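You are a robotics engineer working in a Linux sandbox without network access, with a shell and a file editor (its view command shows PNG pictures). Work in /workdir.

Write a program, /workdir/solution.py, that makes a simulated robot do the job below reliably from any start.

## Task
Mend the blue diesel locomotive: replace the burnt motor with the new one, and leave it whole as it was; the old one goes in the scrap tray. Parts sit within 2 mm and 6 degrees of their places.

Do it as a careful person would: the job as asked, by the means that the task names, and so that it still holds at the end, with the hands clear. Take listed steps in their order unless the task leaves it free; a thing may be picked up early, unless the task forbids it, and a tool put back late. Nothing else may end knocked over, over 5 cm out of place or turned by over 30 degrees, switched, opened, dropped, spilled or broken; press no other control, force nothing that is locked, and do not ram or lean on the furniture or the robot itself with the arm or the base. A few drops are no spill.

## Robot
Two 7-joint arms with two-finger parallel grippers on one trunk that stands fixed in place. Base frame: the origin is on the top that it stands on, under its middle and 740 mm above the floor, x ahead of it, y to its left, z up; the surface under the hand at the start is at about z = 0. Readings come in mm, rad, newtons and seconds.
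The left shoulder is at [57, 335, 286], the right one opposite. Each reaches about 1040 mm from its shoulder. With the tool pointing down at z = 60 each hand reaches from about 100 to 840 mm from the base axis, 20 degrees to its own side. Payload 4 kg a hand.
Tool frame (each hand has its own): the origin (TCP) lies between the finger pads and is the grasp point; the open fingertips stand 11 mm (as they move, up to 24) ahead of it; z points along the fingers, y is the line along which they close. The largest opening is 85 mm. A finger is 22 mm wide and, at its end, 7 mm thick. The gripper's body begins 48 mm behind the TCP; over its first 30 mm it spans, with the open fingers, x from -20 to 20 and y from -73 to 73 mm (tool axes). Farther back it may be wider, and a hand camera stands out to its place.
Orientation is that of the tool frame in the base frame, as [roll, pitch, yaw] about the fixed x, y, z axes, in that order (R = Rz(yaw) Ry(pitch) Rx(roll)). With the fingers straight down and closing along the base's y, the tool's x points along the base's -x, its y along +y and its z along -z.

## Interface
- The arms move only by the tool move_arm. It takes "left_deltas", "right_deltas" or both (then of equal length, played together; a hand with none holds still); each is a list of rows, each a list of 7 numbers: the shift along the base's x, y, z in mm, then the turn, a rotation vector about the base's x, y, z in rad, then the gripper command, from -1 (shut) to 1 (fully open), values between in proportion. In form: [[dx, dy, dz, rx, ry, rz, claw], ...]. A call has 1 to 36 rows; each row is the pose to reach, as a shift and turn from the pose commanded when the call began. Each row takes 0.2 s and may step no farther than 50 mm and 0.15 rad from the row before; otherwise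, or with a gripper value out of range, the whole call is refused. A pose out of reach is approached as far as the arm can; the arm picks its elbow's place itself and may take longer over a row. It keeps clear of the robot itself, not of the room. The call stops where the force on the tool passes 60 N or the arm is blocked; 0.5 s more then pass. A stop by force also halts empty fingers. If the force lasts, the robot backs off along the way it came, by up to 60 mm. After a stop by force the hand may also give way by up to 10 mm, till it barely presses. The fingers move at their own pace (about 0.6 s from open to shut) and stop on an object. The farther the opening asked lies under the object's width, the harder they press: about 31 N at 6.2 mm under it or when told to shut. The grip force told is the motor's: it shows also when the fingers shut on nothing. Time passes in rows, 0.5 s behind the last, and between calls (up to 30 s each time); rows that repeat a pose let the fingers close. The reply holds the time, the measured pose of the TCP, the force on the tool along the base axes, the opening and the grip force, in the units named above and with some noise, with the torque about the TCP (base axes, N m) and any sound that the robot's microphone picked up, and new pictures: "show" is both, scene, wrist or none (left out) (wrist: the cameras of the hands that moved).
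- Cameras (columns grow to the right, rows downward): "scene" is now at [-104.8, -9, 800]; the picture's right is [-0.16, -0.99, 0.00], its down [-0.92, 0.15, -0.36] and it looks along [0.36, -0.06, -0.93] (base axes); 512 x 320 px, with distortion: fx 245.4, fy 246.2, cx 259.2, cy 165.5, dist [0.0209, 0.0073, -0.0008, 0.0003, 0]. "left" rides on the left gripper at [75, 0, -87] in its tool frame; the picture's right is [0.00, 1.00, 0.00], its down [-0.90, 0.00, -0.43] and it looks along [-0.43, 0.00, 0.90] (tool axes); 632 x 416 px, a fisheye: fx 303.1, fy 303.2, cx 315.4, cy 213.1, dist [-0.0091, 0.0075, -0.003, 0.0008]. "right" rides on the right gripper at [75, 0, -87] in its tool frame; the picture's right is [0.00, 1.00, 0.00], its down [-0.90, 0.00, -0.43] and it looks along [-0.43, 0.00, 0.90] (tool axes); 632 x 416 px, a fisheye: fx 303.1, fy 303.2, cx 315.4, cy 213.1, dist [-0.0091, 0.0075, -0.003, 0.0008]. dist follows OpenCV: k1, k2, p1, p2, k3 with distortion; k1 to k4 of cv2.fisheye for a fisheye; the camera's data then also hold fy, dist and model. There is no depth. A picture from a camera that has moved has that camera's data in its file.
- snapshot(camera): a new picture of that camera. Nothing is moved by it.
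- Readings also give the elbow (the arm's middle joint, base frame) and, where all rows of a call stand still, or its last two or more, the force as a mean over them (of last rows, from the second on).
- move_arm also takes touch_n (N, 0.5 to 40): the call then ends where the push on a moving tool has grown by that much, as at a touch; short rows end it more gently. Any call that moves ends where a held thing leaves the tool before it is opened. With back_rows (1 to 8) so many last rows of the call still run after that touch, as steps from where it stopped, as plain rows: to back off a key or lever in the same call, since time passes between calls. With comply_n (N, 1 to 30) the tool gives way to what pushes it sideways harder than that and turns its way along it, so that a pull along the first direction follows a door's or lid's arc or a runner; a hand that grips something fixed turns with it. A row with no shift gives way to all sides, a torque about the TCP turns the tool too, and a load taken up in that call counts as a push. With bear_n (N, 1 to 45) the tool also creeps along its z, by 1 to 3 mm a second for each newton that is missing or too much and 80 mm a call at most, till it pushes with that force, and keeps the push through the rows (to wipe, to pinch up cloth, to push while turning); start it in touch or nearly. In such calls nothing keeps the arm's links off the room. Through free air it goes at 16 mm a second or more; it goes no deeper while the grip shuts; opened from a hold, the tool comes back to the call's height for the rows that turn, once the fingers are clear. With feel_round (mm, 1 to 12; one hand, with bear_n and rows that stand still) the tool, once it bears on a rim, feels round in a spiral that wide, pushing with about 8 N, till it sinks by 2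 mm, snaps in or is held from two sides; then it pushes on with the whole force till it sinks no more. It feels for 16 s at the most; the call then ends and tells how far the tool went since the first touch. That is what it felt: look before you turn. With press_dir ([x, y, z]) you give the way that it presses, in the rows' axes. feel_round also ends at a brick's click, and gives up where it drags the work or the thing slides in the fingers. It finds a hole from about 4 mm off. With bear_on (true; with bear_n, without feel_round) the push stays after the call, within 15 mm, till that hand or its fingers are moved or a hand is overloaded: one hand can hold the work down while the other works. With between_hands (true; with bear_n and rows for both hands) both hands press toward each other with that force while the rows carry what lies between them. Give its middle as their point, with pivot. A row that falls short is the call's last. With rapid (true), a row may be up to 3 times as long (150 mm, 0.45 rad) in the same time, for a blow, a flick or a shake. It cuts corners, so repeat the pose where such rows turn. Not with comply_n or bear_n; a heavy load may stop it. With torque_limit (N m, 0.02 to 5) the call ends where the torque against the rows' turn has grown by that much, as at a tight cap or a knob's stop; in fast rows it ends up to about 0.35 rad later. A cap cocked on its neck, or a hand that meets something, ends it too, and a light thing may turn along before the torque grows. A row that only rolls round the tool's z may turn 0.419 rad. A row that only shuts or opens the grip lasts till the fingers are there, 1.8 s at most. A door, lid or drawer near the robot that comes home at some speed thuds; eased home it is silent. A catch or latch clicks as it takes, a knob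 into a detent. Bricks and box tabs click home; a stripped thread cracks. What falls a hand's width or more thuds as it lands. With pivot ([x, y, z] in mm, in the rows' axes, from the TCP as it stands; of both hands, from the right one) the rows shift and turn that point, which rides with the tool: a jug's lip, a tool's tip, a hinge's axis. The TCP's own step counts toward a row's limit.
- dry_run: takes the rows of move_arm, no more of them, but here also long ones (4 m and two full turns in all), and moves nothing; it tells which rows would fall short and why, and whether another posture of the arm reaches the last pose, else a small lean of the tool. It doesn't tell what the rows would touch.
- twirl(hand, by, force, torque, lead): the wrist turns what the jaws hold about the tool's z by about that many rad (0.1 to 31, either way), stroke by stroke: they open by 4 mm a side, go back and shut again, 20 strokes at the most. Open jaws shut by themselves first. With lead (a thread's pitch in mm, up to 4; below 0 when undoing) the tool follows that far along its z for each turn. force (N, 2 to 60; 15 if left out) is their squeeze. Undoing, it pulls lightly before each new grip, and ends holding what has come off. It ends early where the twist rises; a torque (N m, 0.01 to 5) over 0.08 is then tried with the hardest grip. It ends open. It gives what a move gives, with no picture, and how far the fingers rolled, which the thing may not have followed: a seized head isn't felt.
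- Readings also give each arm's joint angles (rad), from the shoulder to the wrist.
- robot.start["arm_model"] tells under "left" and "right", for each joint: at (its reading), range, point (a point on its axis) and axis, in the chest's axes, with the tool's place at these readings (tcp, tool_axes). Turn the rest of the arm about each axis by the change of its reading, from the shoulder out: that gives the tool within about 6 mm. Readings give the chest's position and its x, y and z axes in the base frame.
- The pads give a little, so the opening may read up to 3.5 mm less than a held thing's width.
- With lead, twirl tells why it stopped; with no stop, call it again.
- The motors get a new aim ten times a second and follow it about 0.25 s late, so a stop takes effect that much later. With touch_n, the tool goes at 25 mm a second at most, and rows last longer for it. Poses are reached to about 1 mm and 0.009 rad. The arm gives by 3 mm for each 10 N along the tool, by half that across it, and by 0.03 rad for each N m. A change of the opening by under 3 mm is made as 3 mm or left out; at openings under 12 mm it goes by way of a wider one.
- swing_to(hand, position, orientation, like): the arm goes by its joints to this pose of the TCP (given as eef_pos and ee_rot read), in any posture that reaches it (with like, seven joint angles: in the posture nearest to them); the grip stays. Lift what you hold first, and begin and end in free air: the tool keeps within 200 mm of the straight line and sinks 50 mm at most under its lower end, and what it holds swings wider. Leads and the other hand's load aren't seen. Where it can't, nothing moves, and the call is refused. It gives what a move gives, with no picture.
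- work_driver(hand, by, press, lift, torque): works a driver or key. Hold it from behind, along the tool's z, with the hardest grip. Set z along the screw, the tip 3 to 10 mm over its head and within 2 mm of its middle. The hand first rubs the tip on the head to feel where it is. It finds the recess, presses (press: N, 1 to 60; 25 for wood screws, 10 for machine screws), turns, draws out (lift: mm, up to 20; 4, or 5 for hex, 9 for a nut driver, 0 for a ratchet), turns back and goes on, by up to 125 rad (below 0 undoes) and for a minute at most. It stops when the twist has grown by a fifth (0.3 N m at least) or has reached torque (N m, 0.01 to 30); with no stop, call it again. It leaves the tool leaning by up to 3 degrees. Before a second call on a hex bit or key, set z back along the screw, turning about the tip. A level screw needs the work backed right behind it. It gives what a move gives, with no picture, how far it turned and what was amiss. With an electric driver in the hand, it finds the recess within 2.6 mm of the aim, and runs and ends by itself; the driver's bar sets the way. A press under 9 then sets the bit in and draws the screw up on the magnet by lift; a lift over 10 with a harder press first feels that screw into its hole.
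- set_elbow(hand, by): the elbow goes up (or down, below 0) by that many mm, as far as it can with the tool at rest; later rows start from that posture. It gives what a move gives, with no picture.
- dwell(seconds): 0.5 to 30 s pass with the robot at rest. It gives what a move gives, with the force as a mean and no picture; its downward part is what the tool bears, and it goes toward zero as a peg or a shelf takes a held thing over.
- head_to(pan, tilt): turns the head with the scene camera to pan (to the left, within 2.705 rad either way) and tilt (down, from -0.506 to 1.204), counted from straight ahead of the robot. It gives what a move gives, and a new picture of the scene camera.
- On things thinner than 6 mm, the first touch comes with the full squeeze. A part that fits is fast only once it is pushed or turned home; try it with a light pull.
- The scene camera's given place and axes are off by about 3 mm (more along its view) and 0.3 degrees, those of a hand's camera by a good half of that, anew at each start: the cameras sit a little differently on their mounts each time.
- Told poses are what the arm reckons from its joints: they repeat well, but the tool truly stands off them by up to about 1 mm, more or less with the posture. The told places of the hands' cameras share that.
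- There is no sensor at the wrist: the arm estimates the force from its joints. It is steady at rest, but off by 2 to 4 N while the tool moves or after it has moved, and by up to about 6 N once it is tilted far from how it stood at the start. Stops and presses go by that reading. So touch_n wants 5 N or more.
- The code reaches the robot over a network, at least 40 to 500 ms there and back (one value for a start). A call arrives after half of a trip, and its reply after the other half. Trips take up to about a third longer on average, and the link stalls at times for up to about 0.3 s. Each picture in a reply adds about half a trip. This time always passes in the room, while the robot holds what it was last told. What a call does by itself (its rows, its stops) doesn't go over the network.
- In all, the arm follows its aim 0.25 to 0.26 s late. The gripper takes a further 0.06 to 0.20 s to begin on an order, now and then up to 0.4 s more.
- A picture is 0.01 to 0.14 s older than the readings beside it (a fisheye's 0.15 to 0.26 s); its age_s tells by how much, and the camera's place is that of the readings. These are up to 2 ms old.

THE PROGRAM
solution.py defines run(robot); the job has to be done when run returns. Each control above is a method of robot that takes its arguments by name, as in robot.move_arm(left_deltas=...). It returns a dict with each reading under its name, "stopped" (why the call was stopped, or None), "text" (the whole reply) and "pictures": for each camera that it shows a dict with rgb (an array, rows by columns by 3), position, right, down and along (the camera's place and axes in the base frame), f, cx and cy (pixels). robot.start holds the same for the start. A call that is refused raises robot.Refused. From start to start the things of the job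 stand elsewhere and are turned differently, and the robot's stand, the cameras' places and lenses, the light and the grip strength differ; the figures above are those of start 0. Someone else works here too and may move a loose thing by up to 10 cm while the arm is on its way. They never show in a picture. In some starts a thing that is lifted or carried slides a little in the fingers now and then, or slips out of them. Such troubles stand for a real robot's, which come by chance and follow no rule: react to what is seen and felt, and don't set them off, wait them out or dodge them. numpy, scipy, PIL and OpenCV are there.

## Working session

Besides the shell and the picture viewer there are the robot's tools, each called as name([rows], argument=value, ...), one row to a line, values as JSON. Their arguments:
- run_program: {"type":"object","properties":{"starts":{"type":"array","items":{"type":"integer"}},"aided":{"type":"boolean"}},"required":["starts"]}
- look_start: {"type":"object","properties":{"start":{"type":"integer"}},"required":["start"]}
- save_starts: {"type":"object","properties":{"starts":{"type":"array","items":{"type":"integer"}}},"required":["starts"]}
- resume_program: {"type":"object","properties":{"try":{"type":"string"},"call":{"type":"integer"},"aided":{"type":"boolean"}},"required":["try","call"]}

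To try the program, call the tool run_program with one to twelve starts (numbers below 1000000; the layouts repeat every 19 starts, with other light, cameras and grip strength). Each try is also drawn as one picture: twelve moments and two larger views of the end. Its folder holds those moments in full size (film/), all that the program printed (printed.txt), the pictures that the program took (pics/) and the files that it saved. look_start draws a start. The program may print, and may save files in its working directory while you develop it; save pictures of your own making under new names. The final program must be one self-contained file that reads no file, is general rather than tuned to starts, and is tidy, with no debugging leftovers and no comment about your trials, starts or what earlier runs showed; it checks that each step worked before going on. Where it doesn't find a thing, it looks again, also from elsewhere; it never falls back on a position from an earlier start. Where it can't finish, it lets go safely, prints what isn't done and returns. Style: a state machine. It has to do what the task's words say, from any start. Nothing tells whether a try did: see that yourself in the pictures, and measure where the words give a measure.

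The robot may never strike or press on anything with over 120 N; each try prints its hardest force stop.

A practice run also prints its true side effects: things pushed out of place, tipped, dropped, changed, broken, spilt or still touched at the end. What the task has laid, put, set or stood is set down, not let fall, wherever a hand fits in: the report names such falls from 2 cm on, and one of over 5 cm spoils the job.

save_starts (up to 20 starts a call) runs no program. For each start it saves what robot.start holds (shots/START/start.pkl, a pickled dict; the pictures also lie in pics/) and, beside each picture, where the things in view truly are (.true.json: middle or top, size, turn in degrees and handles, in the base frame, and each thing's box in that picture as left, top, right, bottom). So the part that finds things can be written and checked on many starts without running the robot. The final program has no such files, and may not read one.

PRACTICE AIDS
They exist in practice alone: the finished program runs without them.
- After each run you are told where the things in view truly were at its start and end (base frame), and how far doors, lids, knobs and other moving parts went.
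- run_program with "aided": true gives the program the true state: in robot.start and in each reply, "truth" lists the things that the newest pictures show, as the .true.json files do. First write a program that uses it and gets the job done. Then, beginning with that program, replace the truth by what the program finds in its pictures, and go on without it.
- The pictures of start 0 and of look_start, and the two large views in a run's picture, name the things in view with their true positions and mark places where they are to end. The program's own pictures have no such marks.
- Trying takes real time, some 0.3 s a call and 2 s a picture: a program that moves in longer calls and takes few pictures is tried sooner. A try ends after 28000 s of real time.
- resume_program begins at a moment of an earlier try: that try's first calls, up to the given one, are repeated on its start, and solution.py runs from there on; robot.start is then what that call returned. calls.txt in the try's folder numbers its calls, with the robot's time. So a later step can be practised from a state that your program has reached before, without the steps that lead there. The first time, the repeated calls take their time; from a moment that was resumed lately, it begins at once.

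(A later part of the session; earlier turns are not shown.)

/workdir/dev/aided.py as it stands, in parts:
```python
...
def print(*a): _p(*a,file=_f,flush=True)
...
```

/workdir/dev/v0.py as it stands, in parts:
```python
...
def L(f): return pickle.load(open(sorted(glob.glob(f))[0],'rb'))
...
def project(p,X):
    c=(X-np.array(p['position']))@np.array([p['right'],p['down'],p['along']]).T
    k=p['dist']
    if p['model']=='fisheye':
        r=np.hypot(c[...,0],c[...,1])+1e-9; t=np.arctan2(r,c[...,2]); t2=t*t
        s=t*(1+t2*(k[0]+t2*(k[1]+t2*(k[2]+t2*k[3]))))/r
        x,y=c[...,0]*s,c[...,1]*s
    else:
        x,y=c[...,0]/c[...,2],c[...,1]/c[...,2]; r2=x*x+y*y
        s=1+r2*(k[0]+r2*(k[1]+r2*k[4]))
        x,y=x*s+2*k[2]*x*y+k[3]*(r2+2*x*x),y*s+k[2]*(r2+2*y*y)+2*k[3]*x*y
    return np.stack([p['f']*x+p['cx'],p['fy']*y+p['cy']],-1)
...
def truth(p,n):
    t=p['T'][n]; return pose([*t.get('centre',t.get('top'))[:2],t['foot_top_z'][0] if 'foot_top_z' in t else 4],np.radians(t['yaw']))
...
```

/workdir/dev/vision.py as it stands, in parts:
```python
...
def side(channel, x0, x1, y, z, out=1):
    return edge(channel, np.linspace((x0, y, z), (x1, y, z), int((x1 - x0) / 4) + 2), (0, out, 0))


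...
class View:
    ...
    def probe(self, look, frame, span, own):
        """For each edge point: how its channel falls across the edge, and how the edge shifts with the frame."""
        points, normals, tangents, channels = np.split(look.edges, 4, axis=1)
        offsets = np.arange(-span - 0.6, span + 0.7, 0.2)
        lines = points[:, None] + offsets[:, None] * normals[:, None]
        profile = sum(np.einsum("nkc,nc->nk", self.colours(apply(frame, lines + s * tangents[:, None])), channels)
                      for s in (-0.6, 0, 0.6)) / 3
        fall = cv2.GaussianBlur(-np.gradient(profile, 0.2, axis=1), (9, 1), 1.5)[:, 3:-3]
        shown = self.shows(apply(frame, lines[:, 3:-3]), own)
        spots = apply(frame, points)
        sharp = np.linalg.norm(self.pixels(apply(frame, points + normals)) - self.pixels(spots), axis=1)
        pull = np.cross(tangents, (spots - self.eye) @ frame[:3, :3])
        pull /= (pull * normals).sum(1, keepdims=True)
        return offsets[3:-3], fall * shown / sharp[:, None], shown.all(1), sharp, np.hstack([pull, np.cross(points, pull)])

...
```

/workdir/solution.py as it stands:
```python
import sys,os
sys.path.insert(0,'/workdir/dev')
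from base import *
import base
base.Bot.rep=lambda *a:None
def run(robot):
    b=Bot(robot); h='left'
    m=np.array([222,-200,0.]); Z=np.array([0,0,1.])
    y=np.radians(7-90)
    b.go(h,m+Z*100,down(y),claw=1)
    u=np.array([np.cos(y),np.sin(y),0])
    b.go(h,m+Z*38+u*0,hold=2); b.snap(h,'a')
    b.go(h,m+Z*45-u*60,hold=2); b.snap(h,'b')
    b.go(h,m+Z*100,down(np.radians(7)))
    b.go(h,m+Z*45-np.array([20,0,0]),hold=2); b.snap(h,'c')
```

View /tmp/a.png

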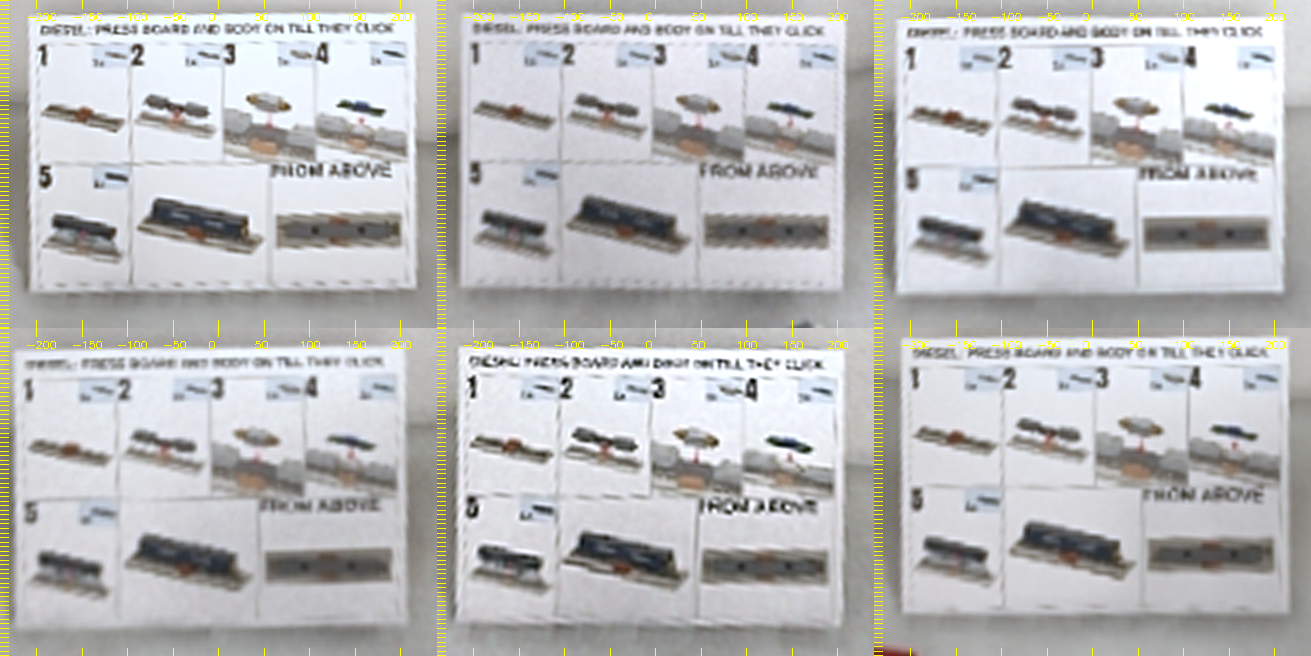

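```bash
cd /workdir; cat > dev/prog.py <<'E'
"""Replaces the burnt motor of the diesel locomotive.

Body and circuit board are lifted off and laid aside, the burnt motor goes into the scrap tray, the new one into
its seat, and board and body are pressed back on till they click. Lengths are in mm, angles in rad. The frame of a
thing lies in the middle of its underside, with x along it.
"""
import cv2
import numpy as np
from scipy.spatial.transform import Rotation

# ---------------------------------------------------------------------------------------------------- geometry

DOWN = np.diag([1.0, -1.0, -1.0, 1.0])
inverse = np.linalg.inv


def pose(x=0.0, y=0.0, z=0.0, yaw=0.0):
    c, s = np.cos(yaw), np.sin(yaw)
    return np.array([[c, -s, 0, x], [s, c, 0, y], [0, 0, 1, z], [0, 0, 0, 1.0]])


def twist(shift=(0, 0, 0), turn=(0, 0, 0)):
    frame = pose(*shift)
    frame[:3, :3] = Rotation.from_rotvec(turn).as_matrix()
    return frame


def apply(frame, points):
    return np.asarray(points, float) @ frame[:3, :3].T + frame[:3, 3]


def yaw_of(frame):
    return np.arctan2(frame[1, 0], frame[0, 0])


def wrap(angle):
    return (angle + np.pi) % (2 * np.pi) - np.pi


def lifted(frame, by):
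    return pose(z=by) @ frame


def at_height(frame, z):
    return lifted(frame, z - frame[2, 3])


def apart(a, b):
    return np.linalg.norm(a[:2, 3] - b[:2, 3])


def askew(a, b):
    """The angle between the long axes of two frames."""
    return abs(wrap(2 * (yaw_of(a) - yaw_of(b)))) / 2


def facing(frame, like):
    """The frame or its half turn, whichever heads more like the other frame."""
    return frame if frame[:2, 0] @ like[:2, 0] >= 0 else frame @ pose(yaw=np.pi)


def grid(x0, x1, y0, y1, step):
    return np.stack(np.meshgrid(np.arange(x0, x1, step), np.arange(y0, y1, step), indexing="ij"), -1)


def raised(xy, z):
    return np.concatenate([xy, np.full(xy.shape[:-1] + (1,), float(z))], -1)


def distance_to(frame, size, xy):
    """How far points lie from a rectangle."""
    local = np.abs((xy - frame[:2, 3]) @ frame[:2, :2])
    return np.linalg.norm(np.maximum(local - np.array(size[:2]) / 2, 0), axis=-1)


# ---------------------------------------------------------------------------------------------------- looks

DARK, LIGHT = (-1 / 3, -1 / 3, -1 / 3), (1 / 3, 1 / 3, 1 / 3)
GREEN, HOLE, GOLD, BRASS, RED = (-1, 1, 0), (0.5, -1, 0), (1, 0, 0), (0, 1, -1), (1, -1, 0)
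BOTH, NEAR, FAR = (1, -1), (1,), (-1,)


def tints(colours):
    """Measures of white-balanced colours whose contrasts hold in light and shade."""
    r, g, b = np.moveaxis(colours, -1, 0)
    level = (r + g + b) / 3 + 0.03
    return {"light": np.log(level), "dark": -np.log(level), "green": (g - np.maximum(r, b)) / level,
            "blue": (b - r) / level, "brass": (np.minimum(r, g) - b) / level, "red": (r - g) / level}


def cue(tint, full, *pairs, sides=BOTH):
    """At either end of a thing, the tint at a point exceeds that at a second point, or a number, by `full`."""
    def mirrored(p, sx, sy):
        return (p[0] * sx, p[1] * sy, p[2]) if isinstance(p, tuple) else p
    return [(tint, full, [(mirrored(a, sx, sy), mirrored(b, sx, sy)) for a, b in pairs for sy in sides])
            for sx in BOTH]


def edge(channel, points, normals, tangents=None, ends=BOTH):
    """Rows of point, normal, tangent and the colour channel that falls along the normal, for both sides."""
    normals = np.broadcast_to(normals, np.shape(points))
    tangents = np.cross((0, 0, 1), normals) if tangents is None else tangents
    rows = np.hstack([points, normals, tangents, np.tile(channel, (len(points), 1))])
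    return np.vstack([rows * ([sx, sy, 1] * 3 + [1, 1, 1]) for sx in ends for sy in BOTH])


def flank(channel, x0, x1, y, z, out=1, ends=BOTH):
    return edge(channel, np.linspace((x0, y, z), (x1, y, z), int((x1 - x0) / 4) + 2), (0, out, 0), ends=ends)


def butt(channel, x, y0, y1, z, out=1):
    return edge(channel, np.linspace((x, y0, z), (x, y1, z), int((y1 - y0) / 1.5) + 1), (out, 0, 0))


def ring(channel, x, z, radius, degrees, ends=BOTH):
    angles = np.radians(degrees)
    normals = np.c_[np.cos(angles), np.sin(angles), 0 * angles]
    return edge(channel, normals * radius + (x, 0, z), normals, ends=ends)


def wheel_rim(x, out, ends):
    angles = np.radians((5, 18, 31, 44))
    s, c = np.sin(angles), np.cos(angles)
    return edge(BRASS, np.c_[0 * s + x, 7 * s, 8 + 7 * c], (out, 0, 0), np.c_[0 * s, c, -s], ends)


def on_sheet(x, up):
    """A point on the face of the leaflet, which leans back from its foot."""
    return x, up * 0.5 - 89, round(up * 0.866)


class Look:
    """Cues find a thing in a picture; edges then tell its place exactly. Its near end is the camera's."""

    def __init__(self, cues, edges=()):
        self.cues = [group for groups in cues for group in groups]
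        self.edges = np.vstack(edges) if edges else None


# The roof with its two dark fans.
BODY_LOOK = Look(
    [cue("dark", 0.4, ((52, 0, 36), (63, 0, 36)), ((48, 0, 36), (37, 0, 36)), ((50, 2, 36), (50, 12, 36))),
     cue("blue", 0.08, ((10, 8, 36), 0.0), ((30, 8, 36), 0.0), ((75, 8, 36), 0.0), ((95, 8, 36), 0.0))],
    [ring(DARK, 50, 36, 8, np.arange(7.5, 180, 15))])
# The green plate with its blue block, gold tracks, chips and holes.
BOARD_LOOK = Look(
    [cue("green", 0.2, ((36, 5, 2), (36, 17, 2)), ((47, 5, 2), (57, 5, 2)), ((40, 5, 2), (40, 17, 2))),
     cue("blue", 0.4, ((8, 3, 10), (36, 3, 2)))],
    [flank(GOLD, 20, 48, 10.3, 1.7), flank(GOLD, 20, 48, 8.7, 1.7, -1), butt(GOLD, 17, 9.5, 9.5, 1.7, -1),
     butt(GREEN, 51, 1, 7, 1.6), butt(GREEN, 29, 0.7, 2.3, 2.4, -1), flank(GREEN, 23, 27, 4, 2.4, -1),
     ring(HOLE, 44, 1.6, 2.4, (20, 60, 90))])
# Two brass flywheels, and between them a bright or a scorched can.
WHEELS = cue("brass", 0.35, ((24, 2, 13), (24, 14, 8)), ((24, 2, 13), (6, 2, 16)), ((24, 2, 13), (44, 2, 8)))
WHEEL_EDGES = [flank(BRASS, 22, 27, 6.8, 8), wheel_rim(18.7, -1, NEAR), wheel_rim(29, 1, FAR)]
NEW_LOOK = Look([WHEELS, cue("light", 0.5, ((7, 3, 16), -0.9))], WHEEL_EDGES)
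BURNT_LOOK = Look([WHEELS, cue("dark", 0.5, ((7, 3, 16), 0.3))], WHEEL_EDGES)
# The stand's orange jaws, and the grey blocks with their pins. This frame lies on the table.
CHASSIS_LOOK = Look(
    [cue("red", 0.4, ((13, 21.5, 25), (13, 33, 25)), ((13, 21.5, 25), (30, 21.5, 25)), ((13, 21.5, 25), (13, 11, 25))),
     cue("blue", 0.06, ((60, 8, 47), 0.0), ((75, 8, 47), 0.0), ((92, 8, 47), 0.0))],
    [flank(DARK, 45, 100, 17.3, 29), butt(LIGHT, 38, 1, 11.5, 47, -1),
     ring(BRASS, 44, 47.3, 2, (0, 40, 80), NEAR), ring(BRASS, 44, 47.3, 2, (100, 140, 180), FAR)])
SCRAP_LOOK = Look(
    [cue("red", 0.6, ((56, 10, 12), (76, 10, 12)), ((56, 40, 12), (76, 40, 12))),
     cue("red", 0.6, ((20, 41, 12), (20, 61, 12)), ((54, 41, 12), (54, 61, 12)))],
    [flank(RED, 5, 55, 50, 15), butt(RED, 65, 5, 40, 15)])
# The white sheet with its line of title.
LEAFLET_LOOK = Look(
    [cue("light", 0.2, *[(on_sheet(x, 16), (x, -103, 0)) for x in (30, 80, 140, 185)], sides=NEAR),
     cue("light", 0.2, *[(on_sheet(196, up), on_sheet(224, up)) for up in (16, 110, 215)], sides=NEAR),
     cue("dark", 0.2, *[(on_sheet(x, 284), on_sheet(x, 215)) for x in (20, 55, 90, 125, 160)], sides=NEAR)])


# ---------------------------------------------------------------------------------------------------- seeing

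LYING = (5, 5, 3, 1e-3, 1e-3, 0.07)      # doubt in x, y, z, roll, pitch and yaw of a thing that lies flat
FALLEN = (5, 5, 5, 1e-3, 0.15, 0.07)
HELD = (3, 2, 6, 1e-3, 0.02, 0.02)


class View:
    """A picture, balanced so that the table is white. Screens are boxes that ride on the tool and hide things."""

    def __init__(self, picture, shift=(0, 0, 0), tool=None, screens=()):
        self.picture, self.tool, self.screens = picture, tool, screens
        self.eye = np.add(picture["position"], shift)
        self.axes = np.array([picture["right"], picture["down"], picture["along"]], float)
        self.rgb = picture["rgb"].astype(np.float32)
        table = raised(grid(60, 480, -480, 480, 8), 0)
        colours = self.colours(table)[self.shows(table)]
        if len(colours) < 100:
            colours = self.rgb.reshape(-1, 3)
        level = colours.sum(1)
        low, high = np.percentile(level, (50, 90))
        self.rgb /= np.median(colours[(level >= low) & (level <= high)], 0) + 1

    def pixels(self, points):
        x, y, z = np.moveaxis((points - self.eye) @ self.axes.T, -1, 0)
        p, k = self.picture, list(self.picture["dist"])
        if p["model"] == "fisheye":
            r = np.hypot(x, y) + 1e-9
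            angle = np.arctan2(r, z)
            scale = angle * np.polyval(k[::-1] + [1], angle ** 2) / r
            x, y = x * scale, y * scale
        else:
            x, y = x / z, y / z
            r2 = x * x + y * y
            scale = np.polyval([k[4], k[1], k[0], 1], r2)
            x, y = (x * scale + 2 * k[2] * x * y + k[3] * (r2 + 2 * x * x),
                    y * scale + 2 * k[3] * x * y + k[2] * (r2 + 2 * y * y))
        return np.stack([p["f"] * x + p["cx"], p["fy"] * y + p["cy"]], -1)

    def colours(self, points):
        uv = self.pixels(points).astype(np.float32)
        return cv2.remap(self.rgb, uv[..., 0], uv[..., 1], cv2.INTER_LINEAR, borderMode=cv2.BORDER_REPLICATE)

    def shows(self, points):
        uv, size = self.pixels(points), np.array(self.rgb.shape[1::-1])
        shown = ((uv > 2) & (uv < size - 3)).all(-1) & (np.linalg.norm(uv - size / 2, axis=-1) < 0.49 * size[0])
        if self.screens:
            eye = apply(inverse(self.tool), self.eye)
            rays = apply(inverse(self.tool), points) - eye + 1e-9
            for low, high in self.screens:
                a, b = (np.array(low) - eye) / rays, (np.array(high) - eye) / rays
                enter = np.minimum(a, b).max(-1)
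                shown &= (enter > np.maximum(a, b).min(-1)) | (enter > 1) | (enter < 0)
        return shown

    def search(self, look, z, area, step, allowed=None):
        """The score (0 to 1) and frame of the best place in an area for a thing whose underside is at z."""
        points = [p for _, _, pairs in look.cues for pair in pairs for p in pair if isinstance(p, tuple)]
        rim = int(max(np.hypot(*p[:2]) for p in points) / step) + 2
        cells = grid(*np.add(area, np.array([-1, 1, -1, 1]) * rim * step), step)
        places = cells[rim:-rim, rim:-rim]
        layers = {}
        for height in {p[2] for p in points}:
            plane = raised(cells, z + height)
            colours = cv2.GaussianBlur(self.colours(plane), (0, 0), 0.6)
            colours[~self.shows(plane)] = np.nan
            layers[height] = tints(colours)

        def tint_at(tint, point, turn):
            if not isinstance(point, tuple):
                return point
            i, j = np.rint(apply(turn, point)[:2] / step).astype(int) + rim
            return layers[point[2]][tint][i:i + places.shape[0], j:j + places.shape[1]]

        mask = allowed(places) if allowed else 1
        best = (-1.0, None)
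        for yaw in np.radians(np.arange(-180, 0, 3)):
            turn, total = pose(yaw=yaw), 0
            for tint, full, pairs in look.cues:
                contrasts = [(tint_at(tint, a, turn) - tint_at(tint, b, turn)) * (2 / full) for a, b in pairs]
                met = sum(np.nan_to_num(np.tanh(contrast), nan=0.3) for contrast in contrasts)
                total = total + np.log(np.maximum(met / len(pairs), 0.03))
            score = cv2.GaussianBlur(np.exp(total / len(look.cues)), (0, 0), 0.7) * mask
            i, j = np.unravel_index(score.argmax(), score.shape)
            if score[i, j] > best[0]:
                best = (float(score[i, j]), pose(*places[i, j], z, yaw))
        return best

    def probe(self, edges, frame, span):
        """For each edge point: how its channel falls across the edge, and how the edge shifts with the frame."""
        points, normals, tangents, channels = np.split(edges, 4, axis=1)
        offsets = np.arange(-span - 0.6, span + 0.7, 0.2)
        lines = points[:, None] + offsets[:, None] * normals[:, None]
        profile = sum(np.einsum("nkc,nc->nk", self.colours(apply(frame, lines + s * tangents[:, None])), channels)
                      for s in (-0.6, 0, 0.6)) / 3
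        fall = cv2.GaussianBlur(-np.gradient(profile, 0.2, axis=1), (9, 1), 1.5)[:, 3:-3]
        shown = self.shows(apply(frame, lines[:, 3:-3]))
        spots = apply(frame, points)
        scale = np.linalg.norm(self.pixels(apply(frame, points + normals)) - self.pixels(spots), axis=1)
        pull = np.cross(tangents, (spots - self.eye) @ frame[:3, :3])
        pull /= (pull * normals).sum(1, keepdims=True)
        slopes = np.hstack([pull, np.cross(points, pull)])
        return offsets[3:-3], fall * shown / scale[:, None], shown.all(1), scale, slopes

    def fit(self, look, guess, doubt=LYING):
        """Pulls a look's edges onto the picture's. Gives the share of them that match, and the frame."""
        flip = pose(yaw=np.pi * (guess[:3, 0] @ (self.eye - guess[:3, 3]) < 0))
        frame, doubt, total = guess @ flip, np.array(doubt), np.zeros(6)
        for freedoms, width in (([1, 5], 1.3), ([0, 2], 1.6), ([1, 5], 0.4), ([0, 2], 0.6)):
            offsets, fall, _, scale, slopes = self.probe(look.edges, frame, 14)
            merit = cv2.GaussianBlur(np.sqrt(np.maximum(fall, 0)), (15, 1), 2 * width) * scale[:, None]
            trials = np.zeros((41 * 41, 6))
            trials[:, freedoms] = grid(-20, 21, -20, 21, 1).reshape(-1, 2) / 20 * width * doubt[freedoms]
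            index = np.clip(np.rint((trials @ slopes.T - offsets[0]) / 0.2).astype(int), 0, len(offsets) - 1)
            sums = merit[np.arange(len(merit)), index].sum(1) + 1e-6
            change = trials[(sums * (1 - 0.01 * (((trials + total) / doubt) ** 2).sum(1))).argmax()]
            frame, total = frame @ twist(change[:3], change[3:]), total + change
        # A seventh freedom lets both flanks swell alike, as blur and a slanting view make them do.
        flanks = np.abs(look.edges[:, 4:5]) > 0.99
        stiffness = np.diag(np.r_[doubt, 0.5] ** -2)
        for span in (1.6, 1.2, 1.2):
            offsets, fall, seen, scale, slopes = self.probe(look.edges, frame, span)
            k = 1 + (fall * np.exp(-0.5 * (offsets / span) ** 2))[:, 1:-1].argmax(1)
            before, peak, after = (fall[np.arange(len(k)), k + d] for d in (-1, 0, 1))
            miss = offsets[k] + 0.1 * np.clip((before - after) / np.minimum(before - 2 * peak + after, -1e-6), -3, 3)
            strong = seen * np.clip(peak / 0.02, 0, 1) ** 2
            slopes, change = np.hstack([slopes, flanks]), np.zeros(7)
            for _ in range(6):
                left = miss - slopes @ change
                weights = strong * (scale / 0.7) ** 2 / (1 + (left / (0.4 * span)) ** 2) ** 2
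                change = np.linalg.solve(slopes.T @ (slopes * weights[:, None]) + stiffness,
                                         slopes.T @ (weights * miss) - stiffness @ np.r_[total, 0])
            frame, total = frame @ twist(change[:3], change[3:6]), total + change[:6]
        matched = strong * (np.abs(left) * np.minimum(scale, 1.5) < 0.7)
        return matched.sum() / max(seen.sum(), 0.4 * len(seen)), frame @ flip

    def bare_room(self, cells, step):
        """For each cell of the table, how far it lies from anything that is not bare table."""
        plane = raised(cells, 0)
        colours = cv2.GaussianBlur(self.colours(plane), (0, 0), 0.8)
        slope = np.hypot(*np.gradient(np.log(colours + 0.05), axis=(0, 1))).max(-1)
        bare = (slope < 0.05) & (np.ptp(colours, axis=-1) < 0.15) & (colours.mean(-1) > 0.45) & self.shows(plane)
        return step * cv2.distanceTransform(bare.astype(np.uint8), cv2.DIST_L2, 5)
E
cat > /tmp/t.py <<'E'
import sys,time; sys.path.insert(0,'dev')
from v0 import L,truth,glob
from prog import *
np.set_printoptions(precision=2,suppress=True,linewidth=170)
runs=sorted(glob.glob('/workdir/runs/009_*')+glob.glob('/workdir/runs/010_*'))
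ims=[]
for r in runs:
    p=L(r+'/*survey.pkl'); v=View(p); t=time.time(); s,F=v.search(LEAFLET_LOOK,0,(330,680,-300,300),5); t=time.time()-t
    G=truth(p,'locomotive leaflet'); D=inverse(G)@F
    out=[]
    for n,look,z in [('locomotive body',BODY_LOOK,29),('new motor',NEW_LOOK,4),('diesel scrap',SCRAP_LOOK,0),(None,BOARD_LOOK,0),(None,BURNT_LOOK,0)]:
        c=truth(p,n)[:2,3] if n else np.array([9e3,0])
        out.append(v.search(look,z,(90,520,-520,520),3,lambda P:(np.linalg.norm(P-c,axis=-1)>(130 if look is BODY_LOOK else 60))&(distance_to(F,(440,400),P-F[:2,1]*110)>0))[0])
    print(r[-8:],round(s,2),D[:2,3],round(np.degrees(yaw_of(D)),1),round(t,2),'false',np.array(out))
    cells=grid(60,520,-500,500,4); b=v.bare_room(cells,4); im=np.clip(v.colours(raised(cells,0))*150,0,255).astype(np.uint8)[...,::-1].copy(); im[b==0,2]=255; im[b>30,1]=220; im[b>55,0]=255
    ims.append(cv2.resize(im[::-1,::-1],None,fx=1.4,fy=1.4))
cv2.imwrite('/tmp/a.png',np.vstack([np.hstack((ims+ims[:2])[i:i+4]) for i in range(0,16,4)]))
E
python3 /tmp/t.py
```

```text
9_start0 0.97 [8.05 6.95] 1.0 0.09 false [0.63 0.65 0.19 0.36 0.68]
9_start8 0.93 [-4.95  4.06] -0.0 0.08 false [0.6  0.64 0.19 0.4  0.65]
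0_start1 0.98 [-3.03  1.95] 1.0 0.08 false [0.68 0.73 0.22 0.37 0.51]
_start10 0.95 [-6.79 -6.24] 2.0 0.08 false [0.52 0.57 0.24 0.31 0.54]
_start11 0.97 [-7.54 -2.86] 0.0 0.08 false [0.58 0.6  0.26 0.43 0.7 ]
_start12 0.93 [ 3.97 13.76] 2.0 0.08 false [0.49 0.66 0.22 0.51 0.64]
_start13 0.9 [ -4.82 -10.09] 1.0 0.08 false [0.56 0.68 0.25 0.34 0.55]
_start14 0.96 [-3.78  1.93] 0.0 0.08 false [0.58 0.6  0.2  0.47 0.75]
0_start2 0.97 [-5.13 -1.65] 2.0 0.08 false [0.6  0.62 0.24 0.5  0.8 ]
0_start3 0.94 [0.49 6.31] 2.0 0.08 false [0.77 0.53 0.19 0.43 0.78]
0_start4 0.97 [-6.32  2.25] 1.0 0.08 false [0.59 0.59 0.2  0.47 0.67]
0_start5 0.95 [-10.21  -8.11] -0.0 0.08 false [0.62 0.7  0.21 0.52 0.73]
0_start6 0.97 [2.67 2.43] 1.0 0.08 false [0.56 0.64 0.19 0.39 0.66]
0_start9 0.98 [-6.31  5.68] -0.0 0.08 false [0.55 0.74 0.21 0.43 0.64]
```

View /tmp/a.png

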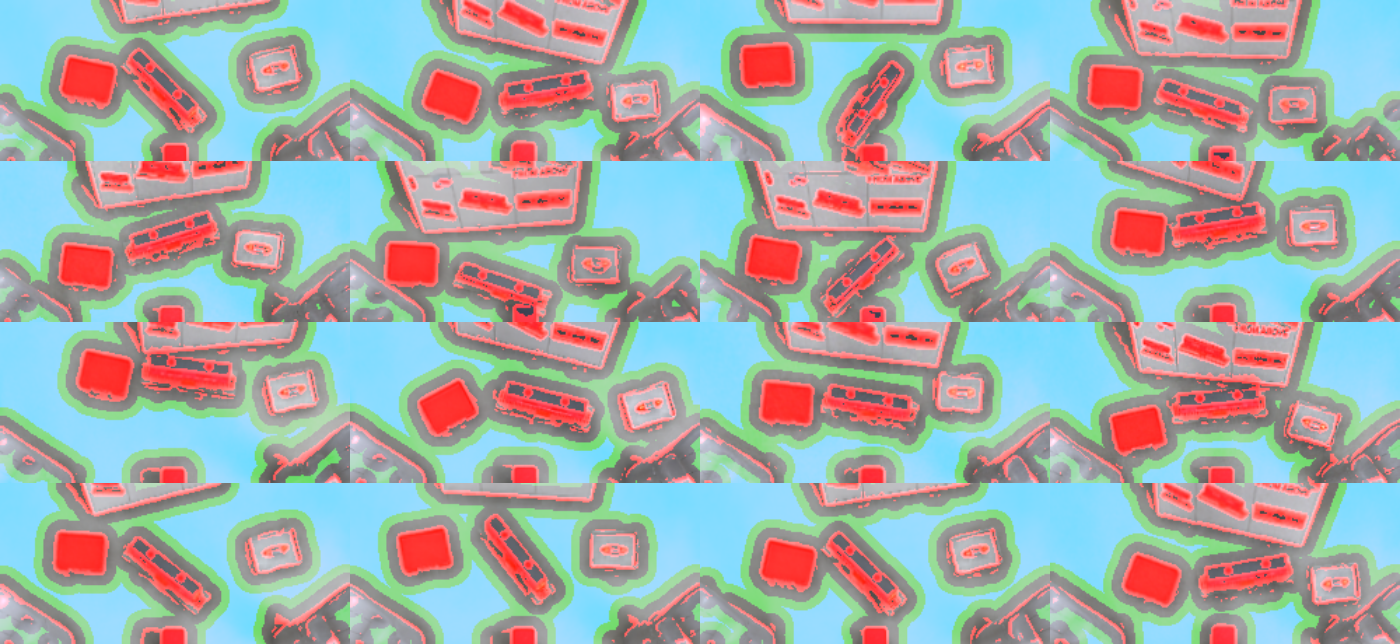

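```bash
cd /workdir; cp dev/prog.py dev/p1.py; cat > dev/p2.py <<'E'


# ---------------------------------------------------------------------------------------------------- arms

OPEN = 85.0
LOOK_Z, WIDE_LOOK_Z = 130, 230           # heights of the TCP for looking and for empty travel
WRIST = 309.5                            # from the TCP back to the middle of the wrist
REACH = (255, 722)                       # from the shoulder to the wrist
STOWED_JOINTS = [-1.0, 0.15, 0.0, 1.9, 0.0, 1.1, 1.6]


class Trouble(Exception):
    """A step went wrong and may be tried again."""


class Hopeless(Exception):
    """The job can't be finished."""


class Arm:
    def __init__(self, robot, name):
        self.robot, self.name, self.reply = robot, name, robot.start
        self.side = 1 if name == "left" else -1
        self.shoulder = np.array([60, self.side * 335, 286])
        self.easy_yaw = -self.side * np.pi / 2
        self.opening = OPEN
        self.camera_shift = None         # of the hand's camera from its told place, in tool axes
        self.load = None                 # the part in the fingers,
        self.grasp = None                # its frame in the tool's,
        self.held_width = 0.0            # and the opening read when it was taken
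        self.clicked = False

    def reading(self, key):
        return self.reply[f"{self.name}_{key}"]

    @property
    def tool(self):
        frame = pose(*self.reading("eef_pos"))
        frame[:3, :3] = Rotation.from_euler("xyz", self.reading("ee_rot")).as_matrix()
        return frame

    @property
    def carried(self):
        return self.tool @ self.grasp

    @property
    def push(self):
        return self.reply.get(f"{self.name}_mean force", self.reading("force"))[2]

    def strain(self, tool):
        """How far the wrist is turned from its easy yaw."""
        return wrap(yaw_of(tool) - self.easy_yaw)

    def to_wrist(self, tool):
        return apply(tool, (0, 0, -WRIST)) - self.shoulder

    def reaches(self, tool, rise=0):
        return all(REACH[0] < np.linalg.norm(self.to_wrist(lifted(tool, z))) < REACH[1] for z in (0, rise))

    def within_reach(self, tool):
        """The nearest pose at that height that is in reach and clear of the trunk."""
        tool = pose(max(0, 125 - tool[0, 3])) @ tool
        out = self.to_wrist(tool)
        low, high = np.sqrt(np.maximum(np.square(REACH) - out[2] ** 2, 0))
        radius = np.linalg.norm(out[:2])
        return pose(*(out[:2] * (np.clip(radius, low, high) / radius - 1))) @ tool

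    def send(self, rows, **options):
        """Plays rows of shift and turn. Tells whether a touch ended them."""
        claw = 2 * self.opening / OPEN - 1
        rows = [[*map(float, row), claw] for row in rows]
        self.reply = self.robot.move_arm(**{f"{self.name}_deltas": rows}, **options)
        self.clicked |= "snap" in str(self.reply.get("heard"))
        stopped = self.reply["stopped"]
        if self.load and ("left the tool" in str(stopped) or self.reading("width") < self.held_width - 1.6):
            part, self.load.frame, self.load = self.load, self.carried, None
            part.fallen = True
            raise Trouble(f"the {part.name} slipped out of the fingers")
        if stopped and not ("touch_n" in options or "bear_n" in options):
            raise Trouble(f"the {self.name} hand was stopped: {stopped}")
        return bool(stopped)

    def move(self, *frames, step=40, hold=0, **options):
        """Takes the tool straight from frame to frame. Tells whether a touch ended the move."""
        path = [self.tool]
        for goal in frames:
            start = path[-1]
            shift, turn = goal[:3, 3] - start[:3, 3], Rotation.from_matrix(goal[:3, :3] @ start[:3, :3].T).as_rotvec()
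            count = int(np.ceil(max(1, np.linalg.norm(shift) / step, np.linalg.norm(turn) / 0.13)))
            for share in np.arange(1, count + 1) / count:
                path.append(twist(start[:3, 3] + shift * share, turn * share))
                path[-1][:3, :3] = path[-1][:3, :3] @ start[:3, :3]
        path = path[1:] + [path[-1]] * hold
        for first in range(0, len(path), 34):
            here = self.tool
            rows = [np.r_[f[:3, 3] - here[:3, 3], Rotation.from_matrix(f[:3, :3] @ here[:3, :3].T).as_rotvec()]
                    for f in path[first:first + 34]]
            if self.send(rows, **options):
                return True
        if np.linalg.norm(self.tool[:3, 3] - path[-1][:3, 3]) > 12:
            raise Trouble(f"the {self.name} hand fell short of its aim")
        return False

    def settle(self, tool, within):
        for _ in range(4):
            if apart(self.tool, tool) <= within:
                break
            self.move(tool, hold=1)

    def set_fingers(self, opening):
        self.opening = opening
        self.send([np.zeros(6)] * 2)

    def travel_to(self, tool):
        """The way for the empty hand: up, across and down, turning the wrist by way of its easy yaw."""
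        here, height = self.tool, max(LOOK_Z, tool[2, 3])
        if apart(here, tool) < 20 and askew(here, tool) < 0.3 and abs(self.strain(here) - self.strain(tool)) < 0.3:
            return [tool]
        middle = (here[:2, 3] + tool[:2, 3]) / 2
        halfway = pose(*middle, max(height, here[2, 3]), self.easy_yaw + (self.strain(here) + self.strain(tool)) / 2)
        return [at_height(here, max(LOOK_Z, here[2, 3])), self.within_reach(halfway @ DOWN), at_height(tool, height), tool]

    def look(self, *frames, step=40):
        self.move(*frames, step=step, hold=2, show="wrist")
        if self.camera_shift is None:
            self.gauge_camera()
        return self.view()

    def view(self, at_load=False):
        """The newest picture of this hand, less what the gripper and, unless it is the subject, the load hide."""
        half = self.reading("width") / 2
        screens = [((-22, -45, -80), (22, 45, -45))]
        for thick, inner, outer, top, tip in ((12.5, half - 0.5, half + 10, -20, 25), (21, half - 4, 75, -60, -17)):
            screens += [((-thick, inner, top), (thick, outer, tip)), ((-thick, -outer, top), (thick, -inner, tip))]
        if self.load and not at_load:
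            for x, y, z in self.load.blocks:
                corners = apply(self.grasp, [(sx * (x + 1), sy * (y + 1), h) for sx in BOTH for sy in BOTH for h in (0, z)])
                screens.append((corners.min(0), corners.max(0)))
        return View(self.reply["pictures"][self.name], self.tool[:3, :3] @ self.camera_shift, self.tool, screens)

    def gauge_camera(self):
        """Where the open fingertips show tells how far the camera sits from its told place, across and along."""
        edges = flank(DARK, 1, 8, self.reading("width") / 2, 11, -1, NEAR)
        offsets, fall, *_ = View(self.reply["pictures"][self.name]).probe(edges, self.tool, 7)
        plus, minus = (offsets[np.median(half, 0).argmax()] for half in np.split(fall, 2))
        self.camera_shift = np.clip([0, (plus - minus) / 2, -(plus + minus) / 0.87], -4, 4)

    def see_load(self):
        """Measures in the newest picture how the load sits in the fingers. Tells whether it sits squarely."""
        match, frame = self.view(at_load=True).fit(self.load.look, self.carried, HELD)
        if match > 0.6:
            self.grasp = inverse(self.tool) @ frame
        return match > 0.6

    def gate(self):
        return pose(280, self.side * 330, 260, -self.side * 1.2) @ DOWN

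    def stow(self):
        """Takes the hand out to its own side. Shelves may hang ahead, so it comes back level before it rises."""
        self.opening = OPEN
        here = self.tool
        clear = self.within_reach(at_height(here, max(here[2, 3], 200)))
        back = pose(min(0, 300 - clear[0, 3])) @ clear
        aside = back.copy()
        aside[:3, 3] = 280, self.side * max(320, self.side * here[1, 3]), 280
        self.move(clear, back, aside)
        turned = Rotation.from_matrix((pose(yaw=-self.side * 0.6) @ DOWN)[:3, :3]).as_euler("xyz")
        try:
            self.reply = self.robot.swing_to(hand=self.name, position=[230, self.side * 620, 250],
                                             orientation=turned.tolist(), like=STOWED_JOINTS)
        except self.robot.Refused:
            self.move(self.gate(), pose(230, self.side * 620, 250, -self.side * 0.6) @ DOWN)

    def deploy(self):
        self.move(self.gate(), pose(240, self.side * 50, 260, self.easy_yaw) @ DOWN)


# ---------------------------------------------------------------------------------------------------- things

class Thing:
    def __init__(self, name, look, size, levels=(0,)):
        self.name, self.look, self.size, self.levels = name, look, size, levels
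        self.frame = None                # where it was seen last
        self.fallen = False


class Part(Thing):
    """Blocks are half length, half width and height of the boxes that make up its shape."""

    def __init__(self, name, look, blocks, seat_z, grip_z, width, squeeze, clicks, seated=True):
        length, breadth, height = np.max(blocks, 0)
        super().__init__(name, look, (2 * length, 2 * breadth, height), (2, 16, 30, 46))
        self.blocks, self.seat_z, self.grip_z = blocks, seat_z, grip_z
        self.width, self.squeeze, self.clicks, self.seated = width, squeeze, clicks, seated


MOTOR_BLOCKS = [(17, 10, 16), (35.5, 7, 15)]
TRAY_FLOOR = 4
LOW_CARRY, HIGH_CARRY = 30, 68           # of a load's underside: over the trays, and over the locomotive
WORKPLACE = (90, 520, -520, 520)
CELL = 4
ROBOT_FEET = [(pose(), (140, 110)), (pose(60, 335), (120, 120)), (pose(60, -335), (120, 120))]
HEAD_POSES = [(0.0, 1.15), (-0.45, 1.1), (0.45, 1.1), (0.0, 0.95)]
ASIDE, SCRAP, SEAT = "aside", "in the scrap tray", "in its place"
MOST_SETBACKS = 7


# ---------------------------------------------------------------------------------------------------- the job

class Repair:
    """A state machine. Each state is a method that returns the next one, or None at the end."""

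    def __init__(self, robot):
        self.robot = robot
        self.arms = [Arm(robot, "right"), Arm(robot, "left")]
        self.arm = None                  # the arm at work; the other one is stowed
        self.body = Part("body", BODY_LOOK, [(107, 17.5, 36)], 29, 31, 35, 0, True)
        self.board = Part("circuit board", BOARD_LOOK, [(51, 12, 2.5), (15, 8, 10)], 47, 27, 16, 0, True)
        self.burnt = Part("burnt motor", BURNT_LOOK, MOTOR_BLOCKS, 29, 28, 20, 17.5, False)
        self.new = Part("new motor", NEW_LOOK, MOTOR_BLOCKS, 29, 28, 20, 17.5, False, seated=False)
        self.chassis = Thing("chassis", CHASSIS_LOOK, (270, 70, 57))
        self.scrap = Thing("scrap tray", SCRAP_LOOK, (130, 100, 16))
        self.leaflet = Thing("leaflet", LEAFLET_LOOK, (420, 193, 265))
        self.parts = [self.body, self.board, self.burnt, self.new]
        self.steps = [(self.body, ASIDE), (self.board, ASIDE), (self.burnt, SCRAP),
                      (self.new, SEAT), (self.board, SEAT), (self.body, SEAT)]
        self.cells = grid(*WORKPLACE, CELL)
        self.room = None                 # how much bare table lies round each cell
        self.taken = []                  # spots that turned out not to be free
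        self.hold = None                 # the tool's frame in the part's, for the grip to come
        self.detour = False              # the part is to be laid aside and taken up anew
        self.target = None
        self.board_play = np.eye(4)      # the chassis' frame in that of the board on it
        self.setbacks = 0

    part = property(lambda self: self.steps[0][0])
    goal = property(lambda self: self.steps[0][1])

    def run(self):
        state = self.survey
        while state:
            try:
                state = state()
            except (Trouble, self.robot.Refused) as trouble:
                print(f"Setback: {trouble}.")
                self.setbacks += 1
                state = self.recover if self.setbacks <= MOST_SETBACKS else self.give_up
            except Hopeless as reason:
                print(f"Stopping: {reason}.")
                state = self.give_up

    # ------------------------------------------------------------------------------------------------ states

    def survey(self):
        """Stows both arms and finds the things with the head's camera."""
        for arm in self.arms:
            arm.stow()
        wanted = [(self.body, self.body.seat_z), (self.scrap, 0), (self.new, TRAY_FLOOR)]
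        for view in self.head_views():
            for thing, z in wanted:
                if thing.frame is None:
                    score, frame = view.search(thing.look, z, WORKPLACE, 3, self.before_leaflet)
                    thing.frame = frame if score > 0.8 else None
            if all(thing.frame is not None for thing, _ in wanted):
                break
        for thing, _ in wanted:
            if thing.frame is None:
                self.track_down(thing)
        self.chassis.frame = at_height(self.body.frame, 0)
        self.new.frame = facing(self.new.frame, self.body.frame)
        return self.find

    def find(self):
        """Brings a hand that can take the part over it."""
        part = self.part
        if part.seated:
            part.frame = at_height(self.chassis.frame, part.seat_z)
        for _ in range(4):
            expected = part.frame
            self.use(self.plan_grip())
            self.track_down(part)
            if part.seated:
                self.chassis.frame = at_height(part.frame, 0)
            if self.goal == SCRAP and self.in_scrap(part):
                return self.check
            if apart(part.frame, expected) < 20 and askew(part.frame, expected) < 0.2:
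                return self.grip
        raise Trouble(f"the {part.name} is not where it was a moment ago")

    def grip(self):
        arm, part = self.arm, self.part
        arm.opening = part.width + 18
        hover = lifted(part.frame @ self.hold, part.size[2] + 34 - part.grip_z)
        match, frame = arm.look(*arm.travel_to(hover)).fit(part.look, part.frame, FALLEN if part.fallen else LYING)
        if match < 0.6:
            raise Trouble(f"the {part.name} doesn't show clearly from close by")
        part.frame = frame
        tool = self.resting(part) @ self.hold
        arm.settle(at_height(tool, arm.tool[2, 3]), 0.7)
        if arm.move(tool, step=5, touch_n=8):
            if arm.tool[2, 3] > tool[2, 3] + 5:
                return self.nudge
            arm.move(lifted(arm.tool, 2))
        arm.set_fingers(part.squeeze)
        width = arm.reading("width")
        if abs(width - part.width) > 1.6 or arm.reading("grip_force") < 8:
            raise Trouble(f"the fingers closed to {width:.1f} mm, which is not the width of the {part.name}")
        arm.load, arm.held_width, arm.grasp = part, width, inverse(arm.tool) @ frame
        arm.grasp[1, 3] = 0
        return self.lift

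    def nudge(self):
        """A finger has landed on something beside the part: pushes the part a little away from it."""
        arm = self.arm
        blocked_side = np.sign(np.cross(arm.tool[:3, 1], (0, 0, 1)) @ arm.reading("wrist_torque"))
        clear = lifted(arm.tool, 1.5)
        arm.move(clear)
        arm.move(clear @ pose(y=-blocked_side * 22), step=3, touch_n=10)
        arm.move(clear @ pose(y=-blocked_side * 12))
        raise Trouble(f"something lies too close to the {self.part.name}")

    def lift(self):
        """Draws the part straight up, off its catches if it has any."""
        arm, part = self.arm, self.part
        part.seated = part.fallen = False
        arm.move(lifted(arm.tool, 8), step=2)
        arm.look(lifted(arm.tool, max(0, self.headroom(arm.carried) - arm.carried[2, 3])), step=12)
        self.detour |= not arm.see_load()
        if self.detour or self.goal == ASIDE:
            return self.carry_aside
        return self.carry_to_scrap if self.goal == SCRAP else self.carry_to_seat

    def carry_aside(self):
        self.target = self.free_spot()
        self.carry(self.target)
        return self.set_down

    def carry_to_scrap(self):
        for _ in range(3):
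            self.target = facing(at_height(self.scrap.frame, TRAY_FLOOR), self.arm.carried)
            if not self.arm.reaches(self.target @ inverse(self.arm.grasp), 30):
                break
            if not self.recognise(self.carry(self.target), self.scrap):
                break
            if apart(self.scrap.frame, self.target) < 12 and askew(self.scrap.frame, self.target) < 0.3:
                return self.set_down
        return self.lose_sight_of(self.scrap)

    def carry_to_seat(self):
        """Stops short of the seat, where one picture shows both the load and the chassis, and measures both."""
        arm, part = self.arm, self.part
        for _ in range(3):
            seat = self.seat(part)
            if not arm.reaches(seat @ inverse(arm.grasp), 40):
                break
            ahead = facing(seat, arm.tool)
            stops = [ahead @ pose(-22, side * 50 * (part is self.body)) for side in BOTH]
            view = self.carry(facing(max(stops, key=self.elbow_room), seat))
            if not arm.see_load():
                self.detour = True
                return self.carry_aside
            if not self.see_chassis(view):
                break
            if apart(self.seat(part), seat) < 8 and askew(self.seat(part), seat) < 0.08:
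                return self.insert
        return self.lose_sight_of(self.chassis)

    def set_down(self):
        arm, part = self.arm, self.part
        arm.see_load()
        tool = self.target @ inverse(arm.grasp)
        arm.move(lifted(tool, -10), step=3, touch_n=6)
        if arm.carried[2, 3] > self.target[2, 3] + 8:
            self.taken.append(self.target)
            self.detour = True
            raise Trouble(f"the {part.name} met something before it was down")
        self.release()
        return self.check

    def insert(self):
        """Lowers the part into its seat, and presses it till it clicks if it is of that kind."""
        arm, part = self.arm, self.part
        seat = self.seat(part)
        arm.move(at_height(seat, arm.carried[2, 3]) @ inverse(arm.grasp), step=20)
        above = lifted(seat, (61 if part is self.body else 56) - part.seat_z)
        arm.look(above @ inverse(arm.grasp), step=10)
        if not arm.see_load():
            raise Trouble(f"the {part.name} has shifted in the fingers")
        arm.clicked = False
        arm.settle(above @ inverse(arm.grasp), 0.25)
        for _ in range(4):
            arm.move(lifted(seat, -6) @ inverse(arm.grasp), step=3, touch_n=6)
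            if self.gap(seat) < 2.5 or not self.coax(seat):
                break
        if self.gap(seat) >= 2.5 and not arm.clicked:
            raise Trouble(f"the {part.name} stands {self.gap(seat):.1f} mm above its seat")
        return self.press if part.clicks else self.leave_seated

    def press(self):
        arm = self.arm
        for _ in range(12):
            if arm.clicked or arm.push > 40:
                break
            arm.send([(0, 0, -2.5, 0, 0, 0)])
        if not arm.clicked:
            raise Trouble(f"the {self.part.name} didn't click")
        arm.send([(0, 0, max(arm.push, 0) / 2.6, 0, 0, 0)])
        return self.leave_seated

    def leave_seated(self):
        self.release()
        self.part.seated = True
        return self.check

    def check(self):
        """Looks whether the part lies as it should, and goes on to the next step if so."""
        arm, part = self.arm, self.part
        view = self.track_down(part, LOOK_Z - 25)
        if self.detour:
            self.detour = False
            return self.find
        if self.goal == SCRAP:
            if not self.recognise(view, self.scrap):
                self.track_down(self.scrap)
            done = self.in_scrap(part)
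        elif self.goal == SEAT:
            done = self.sits_right(view)
        else:
            done = part.frame[2, 3] < 8
        if not done:
            part.seated = False
            raise Trouble(f"the {part.name} is not {self.goal}")
        print(f"The {part.name} is {self.goal}.")
        self.steps.pop(0)
        self.setbacks = 0
        return self.find if self.steps else self.finish

    def recover(self):
        """Gets the hand free after a setback, and picks the step up again."""
        arm = self.arm
        if arm is None:
            return self.survey if self.chassis.frame is None else self.find
        if arm.load:
            rise = max(0, self.headroom(arm.carried) - arm.carried[2, 3])
            arm.look(lifted(arm.tool, rise), step=10)
            self.detour |= not arm.see_load() or self.setbacks % 3 == 0
            return self.carry_to_seat if self.goal == SEAT and not self.detour else self.carry_aside
        self.detour = False
        arm.set_fingers(max(arm.opening, self.part.width + 18))
        arm.move(at_height(arm.tool, max(arm.tool[2, 3], LOOK_Z - 25)), step=20)
        return self.find

    def finish(self):
        self.use(None)
        print("The locomotive is mended.")

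    def give_up(self):
        """Sets down what the hand holds, takes the hand away and tells what is left to do."""
        arm = self.arm
        for action in (self.carry_aside, lambda: arm.move(lifted(arm.tool, -90), step=4, touch_n=6), self.release):
            try:
                if arm and arm.load:
                    action()
            except (Trouble, Hopeless, self.robot.Refused) as trouble:
                print(f"While letting go: {trouble}.")
        try:
            self.use(None)
        except (Trouble, self.robot.Refused) as trouble:
            print(f"While withdrawing: {trouble}.")
        print("Not done: " + "; ".join(f"{part.name} {goal}" for part, goal in self.steps) + ".")

    # ------------------------------------------------------------------------------------------------ finding

    def head_views(self):
        """Pictures from the head, turned ever farther. They also renew the leaflet's place and the bare table."""
        self.use(None)
        for number, (pan, tilt) in enumerate(HEAD_POSES):
            view = View(self.robot.head_to(pan=pan, tilt=tilt)["pictures"]["scene"])
            if number == 0:
                self.room = view.bare_room(self.cells, CELL)
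            if number == 0 or self.leaflet.frame is None:
                score, frame = view.search(LEAFLET_LOOK, 0, (300, 700, -350, 350), 5)
                self.leaflet.frame = frame if score > 0.7 else self.leaflet.frame
            yield view

    def before_leaflet(self, xy):
        """Keeps searches off the leaflet, whose pictures look like the parts."""
        if self.leaflet.frame is None:
            return np.ones(xy.shape[:-1], bool)
        return distance_to(self.leaflet.frame @ pose(y=160), (430, 500), xy) > 0

    def recognise(self, view, thing, centre=None, spread=150):
        """Looks for a thing in a hand's picture, and notes its frame if it is there."""
        x, y = (thing.frame if centre is None else centre)[:2, 3]
        area = (x - spread, x + spread, y - spread, y + spread)
        levels = thing.levels if thing.fallen or thing.frame is None else [thing.frame[2, 3]]
        best = (0.0, None)
        for z in levels:
            score, frame = view.search(thing.look, z, area, 2, self.before_leaflet)
            if score > 0.7:
                match, frame = view.fit(thing.look, frame, FALLEN if thing.fallen else LYING)
                if match > 0.6 and score * match > best[0]:
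                    best = (score * match, frame)
        if best[0]:
            thing.frame = best[1] if thing.frame is None else facing(best[1], thing.frame)
        return bool(best[0])

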